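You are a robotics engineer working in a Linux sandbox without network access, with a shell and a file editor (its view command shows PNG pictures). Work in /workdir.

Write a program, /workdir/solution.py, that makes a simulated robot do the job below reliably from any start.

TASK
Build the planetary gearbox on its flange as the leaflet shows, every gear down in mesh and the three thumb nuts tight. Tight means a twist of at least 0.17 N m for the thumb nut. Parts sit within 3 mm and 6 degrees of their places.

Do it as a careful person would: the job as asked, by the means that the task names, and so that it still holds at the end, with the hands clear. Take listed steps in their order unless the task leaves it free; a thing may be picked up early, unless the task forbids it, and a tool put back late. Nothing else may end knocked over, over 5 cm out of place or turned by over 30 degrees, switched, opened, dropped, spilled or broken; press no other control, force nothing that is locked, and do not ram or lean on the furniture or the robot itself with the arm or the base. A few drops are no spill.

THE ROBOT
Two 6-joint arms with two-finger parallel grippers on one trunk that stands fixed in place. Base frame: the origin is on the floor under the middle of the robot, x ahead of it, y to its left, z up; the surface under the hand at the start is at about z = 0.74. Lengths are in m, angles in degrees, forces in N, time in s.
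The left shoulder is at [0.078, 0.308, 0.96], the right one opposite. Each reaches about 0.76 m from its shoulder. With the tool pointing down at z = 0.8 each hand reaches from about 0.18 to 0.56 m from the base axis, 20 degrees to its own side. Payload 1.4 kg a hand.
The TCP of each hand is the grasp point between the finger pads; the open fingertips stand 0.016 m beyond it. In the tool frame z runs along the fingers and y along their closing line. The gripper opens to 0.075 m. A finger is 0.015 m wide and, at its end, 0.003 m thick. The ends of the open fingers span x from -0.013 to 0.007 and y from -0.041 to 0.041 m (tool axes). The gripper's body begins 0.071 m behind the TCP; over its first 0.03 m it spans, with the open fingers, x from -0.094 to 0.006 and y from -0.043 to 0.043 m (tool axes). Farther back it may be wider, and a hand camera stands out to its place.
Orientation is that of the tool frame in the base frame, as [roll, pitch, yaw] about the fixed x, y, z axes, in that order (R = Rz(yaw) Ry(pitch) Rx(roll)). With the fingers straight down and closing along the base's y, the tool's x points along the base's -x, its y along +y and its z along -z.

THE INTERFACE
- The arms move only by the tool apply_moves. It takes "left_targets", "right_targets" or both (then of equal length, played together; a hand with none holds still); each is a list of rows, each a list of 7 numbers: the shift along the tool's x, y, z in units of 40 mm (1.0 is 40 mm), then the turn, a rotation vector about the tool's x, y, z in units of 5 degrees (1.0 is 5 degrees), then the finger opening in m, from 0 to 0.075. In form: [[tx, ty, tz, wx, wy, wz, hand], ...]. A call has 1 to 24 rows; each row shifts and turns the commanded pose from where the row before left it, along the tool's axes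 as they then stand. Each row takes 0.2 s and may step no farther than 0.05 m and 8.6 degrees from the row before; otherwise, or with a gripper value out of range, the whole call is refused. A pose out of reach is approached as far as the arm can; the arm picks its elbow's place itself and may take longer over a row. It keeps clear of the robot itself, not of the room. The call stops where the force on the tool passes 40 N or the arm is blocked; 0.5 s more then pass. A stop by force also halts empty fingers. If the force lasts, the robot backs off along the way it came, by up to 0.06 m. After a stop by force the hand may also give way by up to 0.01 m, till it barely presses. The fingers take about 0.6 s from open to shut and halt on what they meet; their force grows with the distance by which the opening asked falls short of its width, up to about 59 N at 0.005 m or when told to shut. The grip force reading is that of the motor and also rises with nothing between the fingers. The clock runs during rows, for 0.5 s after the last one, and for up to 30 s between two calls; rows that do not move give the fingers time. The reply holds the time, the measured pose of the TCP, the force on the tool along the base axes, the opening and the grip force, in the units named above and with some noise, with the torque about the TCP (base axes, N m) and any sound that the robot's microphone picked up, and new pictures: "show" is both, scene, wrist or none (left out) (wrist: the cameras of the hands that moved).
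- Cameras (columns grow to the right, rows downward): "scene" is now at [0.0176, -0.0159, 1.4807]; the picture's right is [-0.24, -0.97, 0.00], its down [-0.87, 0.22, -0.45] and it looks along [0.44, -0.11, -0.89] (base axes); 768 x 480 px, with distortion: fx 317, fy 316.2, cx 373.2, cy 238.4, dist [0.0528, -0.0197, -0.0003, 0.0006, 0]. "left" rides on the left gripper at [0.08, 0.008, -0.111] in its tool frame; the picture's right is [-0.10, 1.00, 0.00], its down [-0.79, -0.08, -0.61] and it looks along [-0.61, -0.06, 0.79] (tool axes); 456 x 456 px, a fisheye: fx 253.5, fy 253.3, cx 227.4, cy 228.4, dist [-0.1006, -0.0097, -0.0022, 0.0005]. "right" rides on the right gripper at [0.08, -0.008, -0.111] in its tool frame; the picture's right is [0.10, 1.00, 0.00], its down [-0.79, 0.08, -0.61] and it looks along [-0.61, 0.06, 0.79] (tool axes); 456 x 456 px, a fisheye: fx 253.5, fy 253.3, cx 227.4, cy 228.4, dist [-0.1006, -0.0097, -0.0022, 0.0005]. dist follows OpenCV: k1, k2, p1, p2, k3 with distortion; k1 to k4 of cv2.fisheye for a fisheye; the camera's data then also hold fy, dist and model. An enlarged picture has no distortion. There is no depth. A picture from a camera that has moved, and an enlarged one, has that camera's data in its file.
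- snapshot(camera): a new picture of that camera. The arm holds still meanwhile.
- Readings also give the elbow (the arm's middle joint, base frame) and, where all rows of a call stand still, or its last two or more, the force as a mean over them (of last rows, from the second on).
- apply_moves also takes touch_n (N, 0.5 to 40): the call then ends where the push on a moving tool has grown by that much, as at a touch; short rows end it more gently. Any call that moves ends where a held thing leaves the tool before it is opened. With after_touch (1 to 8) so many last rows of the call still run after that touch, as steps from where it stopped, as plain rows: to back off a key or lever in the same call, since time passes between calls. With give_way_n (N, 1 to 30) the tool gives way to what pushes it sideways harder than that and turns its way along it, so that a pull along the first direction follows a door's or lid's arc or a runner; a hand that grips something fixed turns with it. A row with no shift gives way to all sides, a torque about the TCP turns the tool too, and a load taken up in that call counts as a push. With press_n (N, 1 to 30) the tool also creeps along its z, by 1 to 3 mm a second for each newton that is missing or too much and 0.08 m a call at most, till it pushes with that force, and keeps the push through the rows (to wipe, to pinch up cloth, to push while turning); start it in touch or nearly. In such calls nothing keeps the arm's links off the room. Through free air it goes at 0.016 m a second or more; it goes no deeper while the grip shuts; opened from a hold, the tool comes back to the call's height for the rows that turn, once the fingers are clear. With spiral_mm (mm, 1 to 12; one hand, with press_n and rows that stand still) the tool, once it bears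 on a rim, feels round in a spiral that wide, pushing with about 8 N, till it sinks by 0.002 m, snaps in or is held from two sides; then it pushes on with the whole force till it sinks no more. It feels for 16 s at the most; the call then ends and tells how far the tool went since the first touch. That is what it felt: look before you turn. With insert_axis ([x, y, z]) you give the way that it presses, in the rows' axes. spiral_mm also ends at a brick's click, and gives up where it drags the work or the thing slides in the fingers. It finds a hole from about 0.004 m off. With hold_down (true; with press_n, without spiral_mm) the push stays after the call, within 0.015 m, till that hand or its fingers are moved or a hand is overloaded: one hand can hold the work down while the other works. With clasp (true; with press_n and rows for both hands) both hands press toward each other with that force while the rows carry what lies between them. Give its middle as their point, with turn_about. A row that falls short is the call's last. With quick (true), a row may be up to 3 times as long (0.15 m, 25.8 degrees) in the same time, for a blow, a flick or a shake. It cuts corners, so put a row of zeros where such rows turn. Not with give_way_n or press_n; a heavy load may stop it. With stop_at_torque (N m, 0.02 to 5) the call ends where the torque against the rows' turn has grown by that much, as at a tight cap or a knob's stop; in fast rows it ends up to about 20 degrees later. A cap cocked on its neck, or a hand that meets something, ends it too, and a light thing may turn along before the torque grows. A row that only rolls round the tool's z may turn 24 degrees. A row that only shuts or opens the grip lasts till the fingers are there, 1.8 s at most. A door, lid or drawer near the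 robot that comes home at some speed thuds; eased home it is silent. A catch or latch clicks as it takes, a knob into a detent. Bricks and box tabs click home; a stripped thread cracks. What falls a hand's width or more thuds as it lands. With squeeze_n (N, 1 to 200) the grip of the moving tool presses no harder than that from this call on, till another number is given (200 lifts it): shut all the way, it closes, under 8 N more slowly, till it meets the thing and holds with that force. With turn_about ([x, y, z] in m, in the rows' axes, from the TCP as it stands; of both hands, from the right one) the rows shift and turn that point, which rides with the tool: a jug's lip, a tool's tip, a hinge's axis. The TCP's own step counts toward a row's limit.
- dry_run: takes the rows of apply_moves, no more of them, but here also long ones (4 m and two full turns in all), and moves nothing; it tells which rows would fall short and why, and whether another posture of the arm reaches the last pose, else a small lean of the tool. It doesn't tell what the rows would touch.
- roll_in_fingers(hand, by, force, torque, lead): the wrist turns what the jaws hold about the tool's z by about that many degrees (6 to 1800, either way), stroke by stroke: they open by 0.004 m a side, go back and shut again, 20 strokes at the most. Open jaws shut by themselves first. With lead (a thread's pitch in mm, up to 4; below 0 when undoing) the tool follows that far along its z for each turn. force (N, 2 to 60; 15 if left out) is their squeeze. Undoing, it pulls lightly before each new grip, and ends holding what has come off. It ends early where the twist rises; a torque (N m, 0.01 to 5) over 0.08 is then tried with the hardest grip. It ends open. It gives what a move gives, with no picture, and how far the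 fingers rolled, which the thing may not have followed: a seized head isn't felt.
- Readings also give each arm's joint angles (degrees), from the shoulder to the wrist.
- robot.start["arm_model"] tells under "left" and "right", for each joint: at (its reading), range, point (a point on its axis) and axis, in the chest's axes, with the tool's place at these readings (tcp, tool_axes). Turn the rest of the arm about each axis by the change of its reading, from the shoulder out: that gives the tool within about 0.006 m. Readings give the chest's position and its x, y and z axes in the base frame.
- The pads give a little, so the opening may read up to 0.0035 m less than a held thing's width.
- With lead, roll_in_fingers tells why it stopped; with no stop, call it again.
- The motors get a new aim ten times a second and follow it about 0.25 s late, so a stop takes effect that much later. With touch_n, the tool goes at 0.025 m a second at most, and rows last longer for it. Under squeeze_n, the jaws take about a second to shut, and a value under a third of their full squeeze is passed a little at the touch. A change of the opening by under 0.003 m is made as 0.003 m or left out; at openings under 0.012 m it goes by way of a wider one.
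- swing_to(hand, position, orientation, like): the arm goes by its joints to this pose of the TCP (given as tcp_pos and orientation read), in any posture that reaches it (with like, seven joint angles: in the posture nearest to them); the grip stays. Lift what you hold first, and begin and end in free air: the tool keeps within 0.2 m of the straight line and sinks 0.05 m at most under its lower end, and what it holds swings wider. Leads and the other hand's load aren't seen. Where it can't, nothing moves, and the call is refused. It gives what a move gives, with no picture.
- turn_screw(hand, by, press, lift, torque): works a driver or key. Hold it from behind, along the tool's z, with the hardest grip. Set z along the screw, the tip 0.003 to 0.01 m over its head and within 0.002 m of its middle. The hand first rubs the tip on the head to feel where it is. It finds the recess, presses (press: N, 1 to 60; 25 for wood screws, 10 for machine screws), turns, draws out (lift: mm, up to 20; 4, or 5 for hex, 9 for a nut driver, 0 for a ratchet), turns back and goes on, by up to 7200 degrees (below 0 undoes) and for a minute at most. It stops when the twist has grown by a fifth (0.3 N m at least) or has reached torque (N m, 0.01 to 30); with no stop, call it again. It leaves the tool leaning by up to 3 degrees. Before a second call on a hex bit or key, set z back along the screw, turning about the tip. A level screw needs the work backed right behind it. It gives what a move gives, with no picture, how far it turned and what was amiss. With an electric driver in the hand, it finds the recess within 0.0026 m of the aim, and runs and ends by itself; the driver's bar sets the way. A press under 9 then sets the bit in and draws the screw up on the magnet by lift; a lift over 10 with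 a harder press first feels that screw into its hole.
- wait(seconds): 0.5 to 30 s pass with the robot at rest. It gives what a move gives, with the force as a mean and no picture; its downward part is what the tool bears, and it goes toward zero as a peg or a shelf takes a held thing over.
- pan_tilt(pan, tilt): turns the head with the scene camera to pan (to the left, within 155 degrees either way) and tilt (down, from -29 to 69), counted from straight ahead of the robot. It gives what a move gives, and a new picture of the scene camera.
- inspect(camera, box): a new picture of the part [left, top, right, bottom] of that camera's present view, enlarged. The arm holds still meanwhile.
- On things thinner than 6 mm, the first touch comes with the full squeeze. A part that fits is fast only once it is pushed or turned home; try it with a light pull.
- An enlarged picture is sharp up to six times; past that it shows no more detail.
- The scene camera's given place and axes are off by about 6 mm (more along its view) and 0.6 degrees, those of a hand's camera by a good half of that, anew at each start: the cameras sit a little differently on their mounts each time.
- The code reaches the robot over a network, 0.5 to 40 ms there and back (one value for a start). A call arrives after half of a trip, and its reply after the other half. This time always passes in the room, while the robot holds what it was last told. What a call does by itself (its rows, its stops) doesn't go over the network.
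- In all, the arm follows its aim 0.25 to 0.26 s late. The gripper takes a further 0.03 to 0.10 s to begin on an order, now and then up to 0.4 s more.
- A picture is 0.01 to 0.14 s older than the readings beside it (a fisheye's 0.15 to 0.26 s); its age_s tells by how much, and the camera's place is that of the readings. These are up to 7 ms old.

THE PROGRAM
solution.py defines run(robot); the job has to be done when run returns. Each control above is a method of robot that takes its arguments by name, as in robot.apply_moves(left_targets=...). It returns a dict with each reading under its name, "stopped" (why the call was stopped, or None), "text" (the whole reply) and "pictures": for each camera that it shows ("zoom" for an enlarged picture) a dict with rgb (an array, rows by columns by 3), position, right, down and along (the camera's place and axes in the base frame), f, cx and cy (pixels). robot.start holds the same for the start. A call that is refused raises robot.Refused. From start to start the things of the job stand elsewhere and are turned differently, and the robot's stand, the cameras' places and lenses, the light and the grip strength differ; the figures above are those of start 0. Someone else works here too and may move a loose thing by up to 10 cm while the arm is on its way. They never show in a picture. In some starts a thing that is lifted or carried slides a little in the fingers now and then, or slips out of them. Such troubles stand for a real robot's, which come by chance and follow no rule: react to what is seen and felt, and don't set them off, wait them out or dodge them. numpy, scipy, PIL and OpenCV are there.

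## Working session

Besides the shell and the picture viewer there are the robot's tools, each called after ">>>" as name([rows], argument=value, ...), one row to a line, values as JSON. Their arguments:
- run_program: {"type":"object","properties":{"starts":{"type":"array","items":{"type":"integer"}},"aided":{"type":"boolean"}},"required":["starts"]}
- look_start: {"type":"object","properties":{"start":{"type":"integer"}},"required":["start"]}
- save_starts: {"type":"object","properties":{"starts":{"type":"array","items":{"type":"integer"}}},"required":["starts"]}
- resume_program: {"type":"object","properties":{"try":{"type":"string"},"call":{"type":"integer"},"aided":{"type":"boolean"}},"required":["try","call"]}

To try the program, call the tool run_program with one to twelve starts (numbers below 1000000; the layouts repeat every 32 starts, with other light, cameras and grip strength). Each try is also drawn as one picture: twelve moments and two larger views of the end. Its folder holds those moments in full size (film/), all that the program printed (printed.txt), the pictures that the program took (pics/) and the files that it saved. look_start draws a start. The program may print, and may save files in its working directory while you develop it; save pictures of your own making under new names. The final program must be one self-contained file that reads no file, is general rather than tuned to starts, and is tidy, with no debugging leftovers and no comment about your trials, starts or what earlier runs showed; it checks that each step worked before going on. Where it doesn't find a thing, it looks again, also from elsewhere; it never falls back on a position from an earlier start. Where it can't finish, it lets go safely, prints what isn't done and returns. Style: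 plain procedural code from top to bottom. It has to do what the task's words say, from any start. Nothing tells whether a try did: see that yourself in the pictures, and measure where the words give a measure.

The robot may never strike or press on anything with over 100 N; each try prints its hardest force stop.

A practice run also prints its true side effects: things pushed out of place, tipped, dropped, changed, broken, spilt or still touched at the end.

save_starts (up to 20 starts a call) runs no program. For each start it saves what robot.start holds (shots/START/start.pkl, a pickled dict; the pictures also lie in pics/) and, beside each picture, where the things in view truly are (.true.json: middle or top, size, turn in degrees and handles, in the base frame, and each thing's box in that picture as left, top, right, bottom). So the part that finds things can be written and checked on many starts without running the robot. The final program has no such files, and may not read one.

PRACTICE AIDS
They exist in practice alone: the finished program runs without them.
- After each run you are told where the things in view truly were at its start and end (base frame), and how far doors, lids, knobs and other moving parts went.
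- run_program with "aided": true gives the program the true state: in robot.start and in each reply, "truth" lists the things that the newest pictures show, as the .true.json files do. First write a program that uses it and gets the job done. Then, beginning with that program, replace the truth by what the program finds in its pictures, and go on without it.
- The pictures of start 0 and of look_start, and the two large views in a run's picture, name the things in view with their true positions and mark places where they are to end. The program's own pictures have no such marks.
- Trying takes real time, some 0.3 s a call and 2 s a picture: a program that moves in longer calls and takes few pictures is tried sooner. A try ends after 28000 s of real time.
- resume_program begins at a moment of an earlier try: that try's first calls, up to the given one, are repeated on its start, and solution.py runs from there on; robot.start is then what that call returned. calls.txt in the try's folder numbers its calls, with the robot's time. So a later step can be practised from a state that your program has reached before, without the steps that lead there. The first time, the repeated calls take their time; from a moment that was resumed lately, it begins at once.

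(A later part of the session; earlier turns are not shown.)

```bash
cd /workdir && cat src/55_survey.py src/60_plan.py
```

```text
# ---------------------------------------------------------------- surveying the table with the head's camera

CELL = 2.0
GRID = np.stack(np.meshgrid(np.arange(120, 1000, CELL), np.arange(-860, 860, CELL), [TABLE], indexing="ij"), -1)[:, :, 0]
# For each kind: its colour, and the inner radius, outer radius and height of the patch that shows this colour from above.
PATCH = {"flange": ("grey", 0, 60, 14), "cover": ("dull", 0, 45, 10), "ring": ("dull", 34, 47, 18), "blue": ("blue", 0, 26, 25),
         "orange": ("warm", 0, 29, 21), "red": ("red", 0, 12, 11), "planet": ("grey", 0, 13, 12), "bush": ("warm", 0, 19, 13),
         "nut": ("warm", 0, 12, 9), "holder": ("warm", 0, 28, 12)}
# How parts come to lie when they do not stand: tilts of their axis.
LYING = {"blue": [44.0]}
scene = {"lift": 0.0, "edges": None, "bare": None}


def from_above(view):
    """The log of a picture's colours laid out on the table's plane, and how far inside the picture each cell is."""
    pixels = project(view, GRID)
    size = np.array(view["image"].shape[1::-1])
    return np.log(sample(view["image"], pixels) + 4), np.minimum(pixels, size - 1 - pixels).min(-1)


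def hue_of(colours):
    return colours[..., [0, 2]] - colours[..., 1:2]


def find_table(view):
    """The table's edges, as lines with outward normals."""
    colours, inside = from_above(view)
    colours = cv2.GaussianBlur(colours, (0, 0), 1.5)
    usual = np.median(colours[(np.abs(GRID[..., 0] - 480) < 120) & (np.abs(GRID[..., 1]) < 400) & (inside > 0)], axis=0)
    wood = (norm(hue_of(colours - usual)) < 0.11) & (colours[..., 1] > usual[1] - 0.5) & (inside > 0)
    _, labels, stats, _ = cv2.connectedComponentsWithStats(cv2.morphologyEx(wood.astype(np.uint8), cv2.MORPH_OPEN, np.ones((9, 9))))
    scene["bare"] = labels == 1 + stats[1:, cv2.CC_STAT_AREA].argmax()
    scene["edges"] = ConvexHull(GRID[scene["bare"]][:, :2]).equations


def room_to_edge(p):
    return -(p[..., :2] @ scene["edges"][:, :2].T + scene["edges"][:, 2]).max(-1)


def colour_maps(views):
    """For each colour, how much each cell of the table looks like it, taken from the view that shows the cell best."""
    best, tints = np.zeros(GRID.shape[:2]), np.zeros(GRID.shape, np.float32)
    top = room_to_edge(GRID[::4, ::4]).repeat(4, 0).repeat(4, 1)[:GRID.shape[0], :GRID.shape[1]] > 3
    for rank, view in enumerate(views):
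        colours, inside = from_above(view)
        valid = top & (inside > 0)
        if (valid & scene["bare"]).sum() < 500:
            continue
        wood = (valid & (norm(hue_of(colours) - np.median(hue_of(colours[valid & scene["bare"]]), axis=0)) < 0.09)).astype(np.float32)
        tint = colours - cv2.blur(colours * wood[..., None], (61, 61)) / (cv2.blur(wood, (61, 61))[..., None] + 1e-4)
        merit = np.where(valid, inside + 1 if rank else 0.5, 0)
        tints[merit > best], best = tint[merit > best], np.maximum(best, merit)
    (red, blue), light = np.moveaxis(hue_of(tints), -1, 0), tints[..., 1]
    ramp = lambda x, low, high: np.clip((x - low) / (high - low), 0, 1)
    grey = ramp(blue - red, 0.14, 0.24) * ramp(blue, 0.06, 0.12) * ramp(blue - red, 0.85, 0.65)
    maps = {"grey": grey, "dull": grey * ramp(light, 0.35, 0.2), "blue": ramp(blue - red, 0.65, 0.85),
            "red": ramp(red, 0.3, 0.45) * ramp(light, -0.3, -0.5)}
    maps["warm"] = np.maximum.reduce([ramp(-blue, 0.06, 0.16), ramp(light, 0.05, 0.15), ramp(-light, 0.3, 0.5)]) * (1 - np.maximum.reduce(list(maps.values())))
    return maps


def spots_for(kind, maps, eye):
    """The likeliest places of a kind's middle, best first."""
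    colour, inner, outer, height = PATCH[kind]
    reach = int(outer / CELL) + 5
    radii = np.hypot(*np.mgrid[-reach:reach + 1, -reach:reach + 1]) * CELL
    patch, round_it = (radii >= inner) & (radii <= outer), ((radii > outer + 3) & (radii <= outer + 9)) | (radii < inner - 8)
    score = cv2.filter2D(maps[colour], -1, (patch / patch.sum() - 0.7 * round_it / round_it.sum()).astype(np.float32))
    spots = []
    while score.max() > 0.13 and len(spots) < COUNT[kind] + 14:
        p = GRID[np.unravel_index(score.argmax(), score.shape)]
        score[norm(GRID[..., :2] - p[:2]) < outer + 8] = 0
        spots.append(p + (eye - p) * height / (eye[2] - TABLE) * [1, 1, 0])
    return spots


def lying_pose(kind, p, way, tilt, spin):
    """A part with its middle over p, its axis tipped by tilt toward way."""
    R = turn((0, 0, way)) @ turn((0, tilt, 0)) @ turn((0, 0, spin))
    middle = R @ UP * HEIGHT[kind] / 2
    return frame((p[0] - middle[0], p[1] - middle[1], TABLE - (SHAPES[kind]["skin"] @ R.T)[:, 2].min()), R)


def best_view(views, p):
    """The enlarged view that has p most in its middle, or else the whole one."""
    inside = [min(*pixel, *(view["image"].shape[1::-1] - pixel)) for view in views[1:] for pixel in [project(view, p)]]
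    return views[1 + int(np.argmax(inside))] if max(inside) > 25 else views[0]


def fit_from_head(views, group, poses, radius, tilting=0.6 * DEG, height=2.5):
    view, step = best_view(views, poses[0][:3, 3] + 15 * UP), 2.0
    others = [(SHAPES[thing["kind"]], thing["T"]) for thing in things if norm(thing["T"][:2, 3] - poses[0][:2, 3]) < 130
              and thing["where"] == "table" and thing["kind"] != group[0][0]["kind"]]
    spread = [radius, radius, height, tilting, tilting, 10 * DEG]
    T, support, _ = search([view], group, poses, disc_of_shifts(radius, step), step, spread, others, tries=2)
    trace_fit(view, group, T, others, support)  #DBG
    return T, support


def level(T):
    return upright(T[0, 3], T[1, 3], TABLE, yaw_of(T))


def taken(kind, p):
    """Whether a known thing stands where a part of this kind would have to be at p."""
    for thing in things:
        apart = norm(middle_of(thing)[:2] - p[:2])
        if thing["kind"] == "leaflet":
            x, y, _ = apply(inverse(thing["T"]), p)
            if x > 0 and abs(y) < 210 + 0.45 * x:
                return True
        elif thing["where"] == "table" and apart < 0.7 * (SIZE[thing["kind"]] + SIZE[kind]):
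            return True
    return False


def missing(kind):
    return COUNT[kind] - len(the(kind))


def find_flange(views, spots):
    """Looks for the flange, with what is built on it, first where it was."""
    known = the("flange")
    group = group_of(known[0]) if known else [(SHAPES["flange"], np.eye(4))]
    starts = [spun(thing["T"], 6 * DEG, 3 * DEG) for thing in known] + [spun(frame(p), (180 if stack() else 60) * DEG, 4 * DEG) for p in spots if p[0] < 740][:6]
    for poses in starts:
        T, support = fit_from_head(views, group, poses, 14, height=2.5 if known else 12)
        if support > 0.6:
            if not known:
                scene["lift"] += TABLE - T[2, 3]
            move_thing((known or [add_thing("flange", level(T))])[0], level(T))
            return True
    return False


def find_leaflet(view):
    behind = shifted(frame(the("flange")[0]["T"][:3, 3]), [150, 0, 0])
    T, support, _ = search([view], [(SHAPES["leaflet"], np.eye(4))], spun(behind, 20 * DEG, 1.5 * DEG), disc_of_shifts(140, 6), 6,
                           [20, 20, 3, DEG, DEG, 5 * DEG])
    trace_fit(view, [(SHAPES["leaflet"], np.eye(4))], T, [], support)  #DBG
    add_thing("leaflet", level(T) if support > 0.35 else shifted(behind, [-40, 0, 0]))


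def find_parts(views, kind, spots):
    group, turning = [(SHAPES[kind], np.eye(4))], PERIOD.get(kind, 0) / 2 * DEG
    least = 0.46 if kind == "planet" else 0.62
    for tilt in [0] + LYING.get(kind, []):
        fits = []
        for p in spots:
            if taken(kind, p) or sum(support > least + 0.15 for _, support in fits) >= missing(kind):
                continue
            if tilt == 0:
                T, support = fit_from_head(views, group, spun(frame(p), turning, 2.5 / SIZE[kind]), 22 if kind == "holder" else 11)
                fits.append((level(T), support))
            else:
                poses = [lying_pose(kind, p, way, tilt * DEG, spin) for way in np.arange(24) * 15 * DEG for spin in np.arange(4) * turning / 2]
                T, support = fit_from_head(views, group, poses, 13, 4 * DEG)
                fits.append((T, support))
        trace("survey", kind, tilt, np.array([support for _, support in fits]))  #DBG
        for T, support in sorted(fits, key=lambda fit: -fit[1]):
            if support > least and missing(kind) and not taken(kind, T[:3, 3]):
                add_thing(kind, T)


def head_view(picture):
    view = make_view(picture)
    return dict(view, pose=shifted(view["pose"], scene["lift"] * UP))


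def survey_views(robot, pan, tilt):
    """The whole picture of the table, then enlarged ones that together cover the part within reach."""
    reply = robot.pan_tilt(pan=pan, tilt=tilt)
    trace_picture("scene", reply)  #DBG
    views = [head_view(reply["pictures"]["scene"])]
    views[0]["number"] = CUR["pic"]  #DBG
    if scene["edges"] is None:
        find_table(views[0])
    front = GRID[room_to_edge(GRID[:, GRID.shape[1] // 2]).clip(None, 0).argmax(), 0, 0]
    for ahead, sides in ((115, (-400, 0, 400)), (365, (-420, 0, 420))):
        for side in sides:
            reply = robot.inspect(camera="scene", box=zoom_box(views[0], np.array([front + ahead, side, TABLE]), 155, 40))
            trace_picture("scene", reply)  #DBG
            views.append(head_view(reply["pictures"]["zoom"]))
            views[-1]["number"] = CUR["pic"]  #DBG
    return views


def read_survey(views):
    """Finds the flange and the things that are missing. Returns whether the flange was seen."""
    maps, eye = colour_maps(views), views[0]["pose"][:3, 3]
    if not find_flange(views, spots_for("flange", maps, eye)):
        return False
    if missing("leaflet"):
        for view in views:
            view["pose"] = shifted(view["given"], scene["lift"] * UP)
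        find_table(views[0])
        find_leaflet(views[0])
        maps = colour_maps(views)
    for kind in list(PATCH)[1:]:
        if missing(kind):
            find_parts(views, kind, spots_for(kind, maps, eye))
    return True


# ---------------------------------------------------------------- keeping clear, and choosing grips and places

PAD = np.array([-0.5, 0.0, 16.0])
# The gripper's body, its camera and the wrist, as boxes in the tool's frame with some room round them.
HAND_BOXES = np.array([[(-100, -50, -101), (12, 50, -66)], [(8, -38, -160), (112, 38, -88)], [(-100, -55, -300), (15, 55, -101)]], float)
# For each kind: how far from its axis it is gripped, how high the fingertips are for building it in and for moving it, its width there.
GRIP = {"flange": (49, 27, 27, 5), "bush": (0, 11, 7, 38), "blue": (0, 19, 19, 58), "orange": (0, 17, 13, 58),
        "ring": (39.3, 15.5, 13, 9.5), "planet": (0, 10, 4, 26.3), "red": (0, 26, 26, 9.8), "cover": (0, 16.5, 16.5, 26),
        "nut": (0, 4.5, 3, 23.6)}
BUILDING_LEANS = (0, 8, 16)
MOVING_LEANS = (0, 10, 20, 28, 36, 43, 50)
work = {"spot": None, "setbacks": 0, "unsure": True}
dice = np.random.default_rng(0)


def corners_of(boxes):
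    return np.array([(x, y, z) for low, high in boxes for x in (low[0], high[0]) for y in (low[1], high[1]) for z in (low[2], high[2])])


def obstacles(p=None, skip=None):
    near = [apply(thing["T"], SHAPES[thing["kind"]]["skin"]) for thing in things if thing["where"] != "hand" and thing is not skip]
    points = np.vstack(near + [np.zeros((1, 3))])
    return points if p is None else points[norm(points[:, :2] - p[:2]) < np.clip(130 + 2 * (points[:, 2] - p[2]), 130, 350)]


def load_boxes(arm):
    if not arm["held"]:
        return np.zeros((0, 2, 3))
    points = apply(arm["hold"], SHAPES[arm["held"]["kind"]]["skin"])
    return np.array([[points.min(0), points.max(0)]])


def lowest(T, width, load=()):
    """How high above the table the lowest point of the hand and its load is."""
    fingers = [(x, side * width / 2, z) for z, back, front, _, _ in FINGER for x in (back, front) for side in (1, -1)]
    return apply(T, np.vstack([fingers, corners_of([*HAND_BOXES, *load])]))[:, 2].min() - TABLE


def clearance(T, width, points, load=()):
    """How far the hand at T, opened to width, stays from the points."""
    if len(points) == 0:
        return 99.0
    P = apply(inverse(T), points)
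    back, front, inner, outer = (np.interp(-P[:, 2], -FINGER[:, 0], FINGER[:, k]) for k in (1, 2, 3, 4))
    across = np.abs(P[:, 1]) - width / 2
    gaps = np.stack([np.maximum(0.72 * (back - P[:, 0]), P[:, 0] - front), np.maximum(inner - across, across - outer),
                     np.maximum(P[:, 2] - 16, -70 - P[:, 2])], 1)
    return min(norm(gap.clip(0)).min() for gap in [gaps] + [np.maximum(low - P, P - high) for low, high in [*HAND_BOXES, *load]])


def route(arm, T, height, pull):
    """Joint angles to T by way of poses that high above the table and that far drawn in, or None."""
    stations = [arm["now"]]
    for U in (tool_now(arm), T) if height else ():
        lift = max(0, height - lowest(U, arm["grip"], load_boxes(arm))) * UP
        for inward in range(pull, 400, 20):
            q = reachable(arm, shifted(U, lift - polar(np.clip(distance_from(arm, U[:3, 3]) - 280, 0, inward), bearing(arm, U[:3, 3]))))
            if q is not None:
                stations.append(q)
                break
    stations.append(reachable(arm, T))
    if stations[-1] is None:
        return None
    return [q for a, b in zip(stations, stations[1:]) if np.abs(a - b).max() > 0.2 * DEG or b is stations[-1] for q in joint_path(arm, a, b)]


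def travel(arm, T, grip=None, alone=True):
    """Takes the hand to T by the lowest way that keeps clear of everything, with the other arm parked."""
    for other in arms.values():
        if alone and other is not arm:
            park(other)
    points, load = obstacles(), load_boxes(arm)
    width = arm["width"] if grip is None else grip
    room_at = lambda U: min(clearance(U, width, points, load), lowest(U, width, load))
    wanted, best = min(14, room_at(tool_now(arm)) - 2, room_at(T) - 2), (-99, None)
    for height, pull in ((0, 0), (75, 0), (135, 0), (135, 80), (160, 200)):
        path = route(arm, T, height, pull)
        if path is None:
            raise RuntimeError("a pose is out of reach")
        poses = [true_pose(arm, (a + b) / 2) for a, b in zip(path, path[1:])] + [true_pose(arm, q) for q in path]
        away = np.array([min(norm(U[:3, 3] - T[:3, 3]), norm(U[:3, 3] - tool_now(arm)[:3, 3])) for U in poses])
        spare = (np.array([room_at(U) for U in poses]) - np.minimum(wanted + 0.3 * away, 20)).min()
        best = max(best, (spare, path), key=lambda option: option[0])
        if spare >= 0:
            break
    trace("   travel", arm["hand"], height, pull, "spare", float(best[0]), "rows", len(best[1]), T[:3, 3])  #DBG
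    arm["parked"] = False
    if drive(arm, best[1], grip):
        raise RuntimeError("the arm was stopped on its way")
    relax(arm)


def park(arm):
    """Swings an arm out to its side, away from the other one and out of the head's view."""
    if not arm["parked"]:
        if not things:
            drive(arm, joint_path(arm, arm["now"], reachable(arm, tool_pose(out_from(arm, 230, bearing(arm, tool_now(arm)[:3, 3]), 990), heading_of(tool_now(arm))))))
        travel(arm, tool_pose(out_from(arm, 240, arm["side"] * 65 * DEG, 960), arm["side"] * 65 * DEG), alone=False)
        arm["parked"] = True
        regain_aim(arm)


def grips(kind, leans, building):
    """The tool's poses in a part's frame at which it can be gripped, each with its lean."""
    radius, height = GRIP[kind][0], GRIP[kind][1 if building else 2]
    for heading in (np.arange(15, 360, 30) if kind == "planet" else np.arange(5, 360, 10)) * DEG:
        ways = THIRDS if kind == "flange" else (heading + 90 * DEG, heading - 90 * DEG) if radius else (0,)
        for way in ways:
            for lean in np.array(leans) * DEG:
                yield tool_pose(polar(radius, way, height + 7 * abs(np.sin(lean))), heading, lean) @ frame(-PAD), lean


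def opening_for(kind, room):
    return min(OPEN, max(14, GRIP[kind][3] + 2 * room))


def pose_cost(arm, T, width, points, known):
    """How awkward a pose of the hand is; infinite where it would touch something or is plainly out of reach."""
    wrist = apply(T, [-44, 0, -240])
    way = bearing(arm, wrist)
    stretch, twist = norm(wrist - out_from(arm, 20, way, arm["points"][1][2])), abs(wrap(heading_of(T) - way))
    if stretch > 520 or twist > 108 * DEG or distance_from(arm, T[:3, 3]) < 230:
        return np.inf
    key = (T[:3] * [200, 200, 200, 1]).round().tobytes()
    if key not in known:
        known[key] = clearance(shifted(T, 3.5 * UP), width, points) if lowest(T, width) > 1 else 0
    if known[key] < 2.5:
        return np.inf
    return (max(0, stretch - 450) / 40) ** 2 + (twist / (70 * DEG)) ** 2 + (max(0, 9 - known[key]) / 3) ** 2


def can_work_at(arm, T, lift):
    return all(reachable(arm, shifted(T, d)) is not None for d in (lift * UP, polar(4, bearing(arm, T[:3, 3]), -4)))


def plan_transfer(thing, seats, leans, building, hands=HANDS, lift=30):
    """The best arm, grip and seat for taking a thing to one of the seats, given as (cost, pose), or None.

    After repeated setbacks the choice is varied."""
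    kind, options, known = thing["kind"], [], {}
    here = obstacles(thing["T"][:3, 3])
    there = {S[:3, 3].round().tobytes(): S[:3, 3] for _, S in seats}
    there = {key: obstacles(p, thing) for key, p in there.items()}
    for hand in hands:
        arm = arms[hand]
        for G, lean in grips(kind, leans, building):
            cost = pose_cost(arm, thing["T"] @ G, opening_for(kind, 6), here, known) + (lean / ((14 if building else 30) * DEG)) ** 2
            if cost < np.inf:
                options.append((cost + 0.5 * arm["parked"] + 8 * dice.random() * (work["setbacks"] > 1), hand, G))
    plans = []
    for cost, hand, G in sorted(options, key=lambda option: option[0]):
        if plans and cost + min(extra for extra, _ in seats) > plans[0][0]:
            break
        arm, ends = arms[hand], []
        if not can_work_at(arm, thing["T"] @ G, 30):
            continue
        for extra, S in seats:
            if not plans or cost + extra < plans[0][0]:
                ends.append((cost + extra + pose_cost(arm, S @ G, opening_for(kind, 3.5), there[S[:3, 3].round().tobytes()], known), S))
        for total, S in sorted(ends, key=lambda end: end[0])[:6]:
            if total < (plans[0][0] if plans else np.inf) and can_work_at(arm, S @ G, lift):
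                plans = [(total, arm, G, S)]
    return plans[0][1:] if plans else None


def distance_to_way(P, a, b):
    """How far the points P lie, seen from above, from the line between a and b."""
    P, a, way = P[..., :2], a[:2], (b - a)[:2]
    return norm(P - a - np.clip((P - a) @ way / max(way @ way, 1e-9), 0, 1)[..., None] * way)


def in_the_way(P):
    """For each loose thing, whether it would hinder bringing the flange to each of the points P and building there."""
    start = the("flange")[0]["T"][:3, 3]
    loose = [thing for thing in things if thing["where"] == "table" and thing["kind"] not in ("flange", "leaflet")]
    middles, sizes = np.array([middle_of(thing) for thing in loose]).reshape(-1, 3), np.array([SIZE[thing["kind"]] for thing in loose])
    return loose, np.array([distance_to_way(middles, start, p) < sizes + (78 if norm(p - start) > 1 else 0) for p in P])


def choose_work_spot():
    """A place for the flange where an upright hand reaches all of it, with few parts to move out of its way."""
    start = the("flange")[0]["T"][:3, 3]
    P = np.vstack([start, GRID[:200:5, 305:560:5].reshape(-1, 3)])
    near, far = np.sort([distance_from(arm, P) for arm in arms.values()], axis=0)
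    P, near, far = (x[(room_to_edge(P) > 85) & (near > 300) & (near < 395)] for x in (P, near, far))
    loose, hinders = in_the_way(P)
    effort = np.array([1.0 if thing["kind"] in GRIP else 1e3 for thing in loose])
    cost = ((near - 355).clip(0) / 22) ** 2 + ((far - 420).clip(0) / 50) ** 2 + hinders @ effort + norm(P - start) / 150
    return P[cost.argmin()]


def free_places(thing):
    """Free places on the table for a thing, as (cost, point), the cheaper the better it can be built in from there."""
    P, size = GRID[:270:7, 130:730:7].reshape(-1, 3), SIZE[thing["kind"]]
    room = np.minimum(room_to_edge(P) + 8, distance_to_way(P, the("flange")[0]["T"][:3, 3], work["spot"]) - 72) - size
    for other in things:
        if other["kind"] == "leaflet":
            x, y, _ = apply(inverse(other["T"]), P).T
            room = np.minimum(room, np.maximum(-x, np.abs(y) - 210) - 30 - size)
        elif other is not thing and other["where"] == "table":
            room = np.minimum(room, norm(P[:, :2] - middle_of(other)[:2]) - SIZE[other["kind"]] - size)
    cost = np.min([((distance_from(arm, P) - 420).clip(0) / 22) ** 2 + ((300 - distance_from(arm, P)).clip(0) / 15) ** 2 for arm in builders(thing)], axis=0)
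    cost = cost + ((40 - room).clip(0) / 10) ** 2 + norm(P - thing["T"][:3, 3]) / 300
    places = []
    for k in np.argsort(np.where(room > 16, cost, np.inf))[:(room > 16).sum()]:
        if all(norm(P[k] - p) > 45 for _, p in places) and len(places) < 60:
            places.append((cost[k], P[k]))
    return places


def builders(thing):
    """The arms that are near enough to the work spot to build a thing in."""
    nearest, other = sorted(arms.values(), key=lambda arm: distance_from(arm, work["spot"]))
    fit = distance_from(other, work["spot"]) < 465 and thing.get("moves", 0) < 1
    return [nearest, other] if fit else [nearest]
```

```bash
cd /workdir && cat src/70_handle.py
```

```text
# ---------------------------------------------------------------- taking, moving and putting down

def allowed(across, height, tilt, yaw):
    return np.array([across, across, height, tilt * DEG, tilt * DEG, yaw * DEG])


def set_grip(arm, opening):
    """Moves the fingers and waits till they are still."""
    relax(arm, 5, opening)
    for _ in range(3):
        if abs(arm["width"] - opening) < 1.5 or (opening == 0 and arm["squeeze"] > 25):
            break
        relax(arm, 3)


def rise(arm, height):
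    for share in (1, 0.7, 0.4, 0.2):
        if go_straight(arm, shifted(tool_now(arm), share * height * UP), 9):
            break
    relax(arm)


def lose(thing, why):
    """Forgets a part, so that it is looked for anew."""
    things[:] = [other for other in things if other is not thing or thing["kind"] == "flange"]
    for arm in arms.values():
        arm["held"] = None if arm["held"] is thing else arm["held"]
    raise RuntimeError(f"the {thing['kind']} {why}")


def find_loose(arm, thing):
    """Measures a thing that is not held, whether it stands on the table or not. Returns its pose as the hand sees it."""
    if thing["where"] == "table" and tilt_of(thing["T"]) < 3 * DEG:
        view = locate(arm, thing, 8 if arm["landmark"] is thing else 14) or locate(arm, thing, 35)
        if view is None:
            lose(thing, "is not where it was")
        return level(view["seen at"]) @ frame((view["seen at"][2, 3] - TABLE) * UP)
    view = look(arm, middle_of(thing), max(SIZE[thing["kind"]], HEIGHT[thing["kind"]] * 0.6) + 14)
    poses = spun(thing["T"], PERIOD.get(thing["kind"], 0) / 2 * DEG, 10 * DEG)
    T, support, _ = search([view], group_of(thing), poses, disc_of_shifts(12, 2), 2, allowed(8, 1, 6, 6), neighbours(thing))
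    trace("find", thing["kind"], support, difference(T, thing["T"]) / SC)  #DBG
    trace_fit(view, group_of(thing), T, neighbours(thing), support)  #DBG
    if support < LEAST_SUPPORT.get(thing["kind"], 0.55):
        lose(thing, "is not where it was")
    thing["T"] = T
    return T


def above(arm, T, thing, gap):
    """The pose T raised till the fingertips are gap higher than a thing's top, or as far as the arm can."""
    top = apply(thing["T"], SHAPES[thing["kind"]]["skin"])[:, 2].max()
    lift = top + gap - apply(T, PAD)[2]
    for inward in range(0, 100, 10):
        U = shifted(T, lift * UP - polar(inward, bearing(arm, T[:3, 3])))
        if reachable(arm, U) is not None:
            return U
    raise RuntimeError(f"the {thing['kind']} is out of reach")


def close_on(arm, thing, G):
    """Brings the open fingers round a thing at the grip G and shuts them."""
    kind = thing["kind"]
    roomy = clearance(thing["T"] @ G, opening_for(kind, 8), obstacles(thing["T"][:3, 3])) > 5
    travel(arm, above(arm, thing["T"] @ G, thing, 12), opening_for(kind, 8 if roomy else 5))
    seen_at = find_loose(arm, thing)
    T = seen_at @ G
    if norm((T - tool_now(arm))[:2, 3]) > 2.5:
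        go_straight(arm, shifted(T, min(tool_now(arm)[2, 3] - T[2, 3], 30) * UP), 8, hold=0)
    if not go_straight(arm, T, 6):
        raise RuntimeError(f"the hand could not get down to the {kind}")
    relax(arm)
    if tool_now(arm)[2, 3] - T[2, 3] > 4.5:
        raise RuntimeError(f"the fingers landed on something by the {kind}")
    settle(arm, T, PAD, allowed(1.8, 1.1, 1.2, 3))
    set_grip(arm, 0)
    trace("grip", kind, "width", arm["width"], "squeeze", arm["squeeze"], difference(tool_now(arm), T) / SC)  #DBG
    if abs(arm["width"] - GRIP[kind][3]) > 4:
        set_grip(arm, opening_for(kind, 8))
        raise RuntimeError(f"the fingers did not close on the {kind}")
    return seen_at


def take(arm, thing, G):
    seen_at = close_on(arm, thing, G)
    # The pads draw the part to the middle between them and set it parallel to them.
    off = inverse(tool_now(arm)) @ seen_at @ G
    arm["hold"] = frame((off[0, 3], 0, off[2, 3]), turn((0, turn_vector(off[:3, :3])[1], 0))) @ inverse(G)
    arm["held"], arm["landmark"], thing["where"] = thing, None, "hand"
    rise(arm, 30)
    check_hold(arm)


def check_grip(arm):
    if arm["width"] < 0.5 * GRIP[arm["held"]["kind"]][3]:
        lose(arm["held"], "slipped out of the fingers")


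def check_hold(arm):
    """Measures how the held part sits in the fingers. Returns whether it could be made out."""
    check_grip(arm)
    thing, tool = arm["held"], tool_now(arm)
    kind = thing["kind"]
    thing["T"] = before = tool @ arm["hold"]
    view = look(arm, middle_of(thing), max(SIZE[kind], HEIGHT[kind] * 0.6) + 6)
    view = dict(view, blockers=view["blockers"][:1])
    least, others = LEAST_SUPPORT.get(kind, 0.6), neighbours(thing)
    T, support, _ = search([view], group_of(thing), spun(before, 2 * DEG, 2 * DEG), disc_of_shifts(2.5, 0.8), 0.8, allowed(2, 2, 2, 4), others, tries=2)
    if support < least + 0.12:
        pivot = tool @ frame(PAD - 5 * UP)
        poses = [U for a in np.arange(-20, 21, 5) * DEG for U in spun(pivot @ frame(R=turn((0, a, 0))) @ inverse(pivot) @ before, 10 * DEG * (kind in PERIOD), 5 * DEG)]
        wide = search([view], group_of(thing), poses, disc_of_shifts(8, 1.6, (-6, -3, 0, 3)), 1.6, allowed(4, 3, 4, 5), others, tries=4)
        T, support = wide[:2] if wide[1] > support + 0.03 else (T, support)
    if kind not in PERIOD:
        T = T @ upright(yaw=yaw_of(inverse(T) @ before))
    trace("hold", kind, "sup", support, "change", difference(T, before) / SC, "tilt", tilt_of(T) / DEG)  #DBG
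    trace_fit(view, group_of(thing), T, others, support, "hold")  #DBG
    if support > least - 0.12:
        thing["T"], arm["hold"] = T, inverse(tool) @ T
    return support > least - 0.12


def lower(arm, T, stride, swing=None, entry=np.inf):
    """Lowers the hand toward T stride by stride, pressing lightly where it is held up. Returns how far above T it ends.

    With swing it also wiggles the held part there, round in a circle and so far about its axis; less so at the entry's height."""
    stuck = 0
    while True:
        check_grip(arm)
        left = tool_now(arm)[2, 3] - T[2, 3]
        if left < 0.5 or (left < 2.3 and stuck) or stuck >= (2 if swing is None else 3 if left > entry - 2 else 5):
            return left
        goal = shifted(T, max(left - (min(5 + stuck, 7) if stuck else stride), -3.5) * UP)
        path = straight_path(arm, shifted(T, left * UP), goal, arm["now"], 4)
        if path and stuck > 1:
            for a in np.arange(10) * 45 * DEG:
                d = np.r_[polar(1.0, a), 0, 0, swing * np.sin(a)] * stuck * (a < 400 * DEG)
                q = joints_for(arm, nudged(goal @ arm["hold"], d) @ inverse(arm["hold"]), path[-1])
                path += [] if q is None else [q, q]
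        if path is None or drive(arm, path, free=False):
            raise RuntimeError("the hand was stopped on its way down")
        gained = left - (tool_now(arm)[2, 3] - T[2, 3])
        stuck = stuck + 1 if gained < 0.45 * min(stride, left + 1, 5) else 0
        trace("   lower", "left", float(left - gained), "stuck", stuck, difference(tool_now(arm) @ arm["hold"], T @ arm["hold"])[[0, 1, 3, 4, 5]] / SC[[0, 1, 3, 4, 5]], "F", arm["force"])  #DBG


def let_go(arm, where, room):
    thing = arm["held"]
    thing["T"], thing["where"], arm["held"] = tool_now(arm) @ arm["hold"], where, None
    set_grip(arm, opening_for(thing["kind"], room))
    return thing


def put_down(arm, S):
    kind = arm["held"]["kind"]
    travel(arm, shifted(S @ inverse(arm["hold"]), 22 * UP))
    known = check_hold(arm)
    T = S @ inverse(arm["hold"])
    if reachable(arm, T) is None or lowest(T, arm["width"]) < 0.5:
        T = shifted(tool_now(arm), -min(lowest(tool_now(arm), arm["width"]) - 1, apply(arm["held"]["T"], SHAPES[kind]["skin"])[:, 2].min() - TABLE) * UP)
    go_straight(arm, shifted(T, (5 if known else 18) * UP), 6)
    lower(arm, T, 6)
    relax(arm)
    thing = let_go(arm, "table", 6)
    thing["T"] = S
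    rise(arm, HEIGHT[kind] - GRIP[kind][2] + 20)
    find_loose(arm, thing)


def set_aside(arm):
    """Puts what the hand holds down at a free place."""
    thing = arm["held"]
    check_hold(arm)
    for _, p in free_places(thing):
        points, heading = obstacles(p), heading_of(inverse(arm["hold"]))
        for twist in np.array([0, 30, -30, 60, -60, 90, -90]) * DEG:
            S = upright(*p, bearing(arm, p) + twist - heading)
            T = S @ inverse(arm["hold"])
            if pose_cost(arm, shifted(T, max(0, 2 - lowest(T, OPEN)) * UP), opening_for(thing["kind"], 6), points, {}) < 10 and can_work_at(arm, T, 30):
                return put_down(arm, S)
    raise RuntimeError(f"no free place was found for the {thing['kind']}")


def look_first(arm, thing, G):
    travel(arm, above(arm, thing["T"] @ G, thing, 35), OPEN)
    find_loose(arm, thing)


def shift_thing(thing):
    """Moves a thing to a free place from which it can better be built in."""
    def plan(hands):
        places = free_places(thing)
        seats = [(cost, frame(p, turn((0, 0, yaw + yaw_of(thing["T"]))))) for cost, p in places for yaw in np.arange(0, 360, 30) * DEG]
        leans = MOVING_LEANS
        if tilt_of(thing["T"]) > 15 * DEG:
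            leans = range(-70, 71, 10)
            for cost, p in places:
                toward = bearing(min(builders(thing), key=lambda arm: distance_from(arm, p)), p) + np.pi
                for off in (0, 30, -30, 60, -60):
                    R = turn((0, 0, toward + off * DEG - np.arctan2(thing["T"][1, 2], thing["T"][0, 2])))
                    seats.append((cost + 6 + abs(off) / 30, frame(p + (thing["T"][2, 3] - TABLE) * UP, R @ thing["T"][:3, :3])))
        found = plan_transfer(thing, seats, leans, False, hands)
        if found is None:
            raise RuntimeError(f"no way was found to move the {thing['kind']}")
        return found
    arm, G, _ = plan(HANDS)
    look_first(arm, thing, G)
    arm, G, S = plan([arm["hand"]])
    trace("SHIFT", thing["kind"], arm["hand"], thing["T"][:2, 3], "to", S[:2, 3], "lean", tilt_of(G @ frame(R=POINTING_DOWN)) / DEG)  #DBG
    take(arm, thing, G)
    put_down(arm, S)
    thing["moves"] = thing.get("moves", 0) + 1


def draw_flange():
    """Draws the flange over the table to the work spot by its foremost stud."""
    flange, options, known = the("flange")[0], [], {}
    way, points = (work["spot"] - flange["T"][:3, 3]), obstacles(flange["T"][:3, 3])
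    for arm in arms.values():
        for G, lean in grips("flange", MOVING_LEANS, False):
            G = shifted(G, STAGE_HEIGHT * len(the("ring", "stack")) * UP + HEIGHT["cover"] / 2 * len(the("cover", "stack")) * UP)
            T = flange["T"] @ G
            ahead = unit(way[:2]) @ unit((apply(T, PAD) - flange["T"][:3, 3])[:2])
            cost = pose_cost(arm, T, opening_for("flange", 8), points, known) + 6 * (1 - ahead) + (lean / (30 * DEG)) ** 2
            options.append((cost + 2 * (1 - abs(np.cos(heading_of(T) - np.arctan2(way[1], way[0])))), arm["hand"], G))
    for cost, hand, G in sorted(options, key=lambda option: option[0]):
        arm = arms[hand]
        if cost == np.inf:
            raise RuntimeError("the flange is out of reach")
        if can_work_at(arm, flange["T"] @ G, 90) and reachable(arm, shifted(flange["T"] @ G, way)) is not None:
            break
    trace("DRAW", hand, flange["T"][:2, 3], "to", work["spot"][:2], "lean", tilt_of(G @ frame(R=POINTING_DOWN)) / DEG)  #DBG
    close_on(arm, flange, G)
    held_at = tool_now(arm)
    for _ in range(int(norm(way) / 30) + 3):
        way, begin = work["spot"] - flange["T"][:3, 3], tool_now(arm)
        stud = apply(begin, PAD) - flange["T"][:3, 3]
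        if norm(way) < 12 or abs(way[:2] @ unit(stud[:2])) < 6:
            break
        goal = frame(np.r_[begin[:2, 3] + (unit(way) * min(norm(way), 40))[:2], held_at[2, 3]], held_at[:3, :3])
        pull_to(arm, goal)
        move_thing(flange, shifted(flange["T"], (tool_now(arm) - begin)[:3, 3] * [1, 1, 0]))
        fit_drawn_flange(arm, flange)
    relax(arm, 4)
    set_grip(arm, opening_for("flange", 8))
    rise(arm, STUD_TOP - GRIP["flange"][1] + 15)
    set_landmark(arm, flange, 8, 10 * DEG)
    find_loose(arm, flange)


def pull_to(arm, T):
    """Moves toward T against a load, letting the aim run ahead of the joints by as much as it takes."""
    for _ in range(14):
        left = difference(T, tool_now(arm))
        if norm(left[:2]) < 4:
            break
        left[:2] *= min(1, 9 / norm(left[:2]))
        q = joints_for(arm, nudged(tool_now(arm), left), arm["now"])
        if q is None:
            break
        aim = arm["now"] + (arm["aim"] - arm["now"] + q - arm["now"]).clip(-np.array([5, 6, 8, 20, 20, 10]) * DEG, np.array([5, 6, 8, 20, 20, 10]) * DEG)
        if send(arm, [(aim + arm["aim"]) / 2, aim, aim]):
            raise RuntimeError("the flange would not slide")
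        trace("   pull", difference(T, tool_now(arm)) / SC, "lead", (arm["aim"] - arm["now"]) / DEG)  #DBG


def fit_drawn_flange(arm, flange):
    view = look(arm, middle_of(flange), 90)
    T, support, _ = search([view], group_of(flange), spun(flange["T"], 30 * DEG, 3.5 * DEG), disc_of_shifts(28, 3.5), 3.5, allowed(20, 4, 3, 20))
    trace("drawn", support, T[:3, 3], "tilt", tilt_of(T) / DEG)  #DBG
    trace_fit(view, group_of(flange), T, [], support)  #DBG
    if support > 0.45:
        move_thing(flange, level(T))
```

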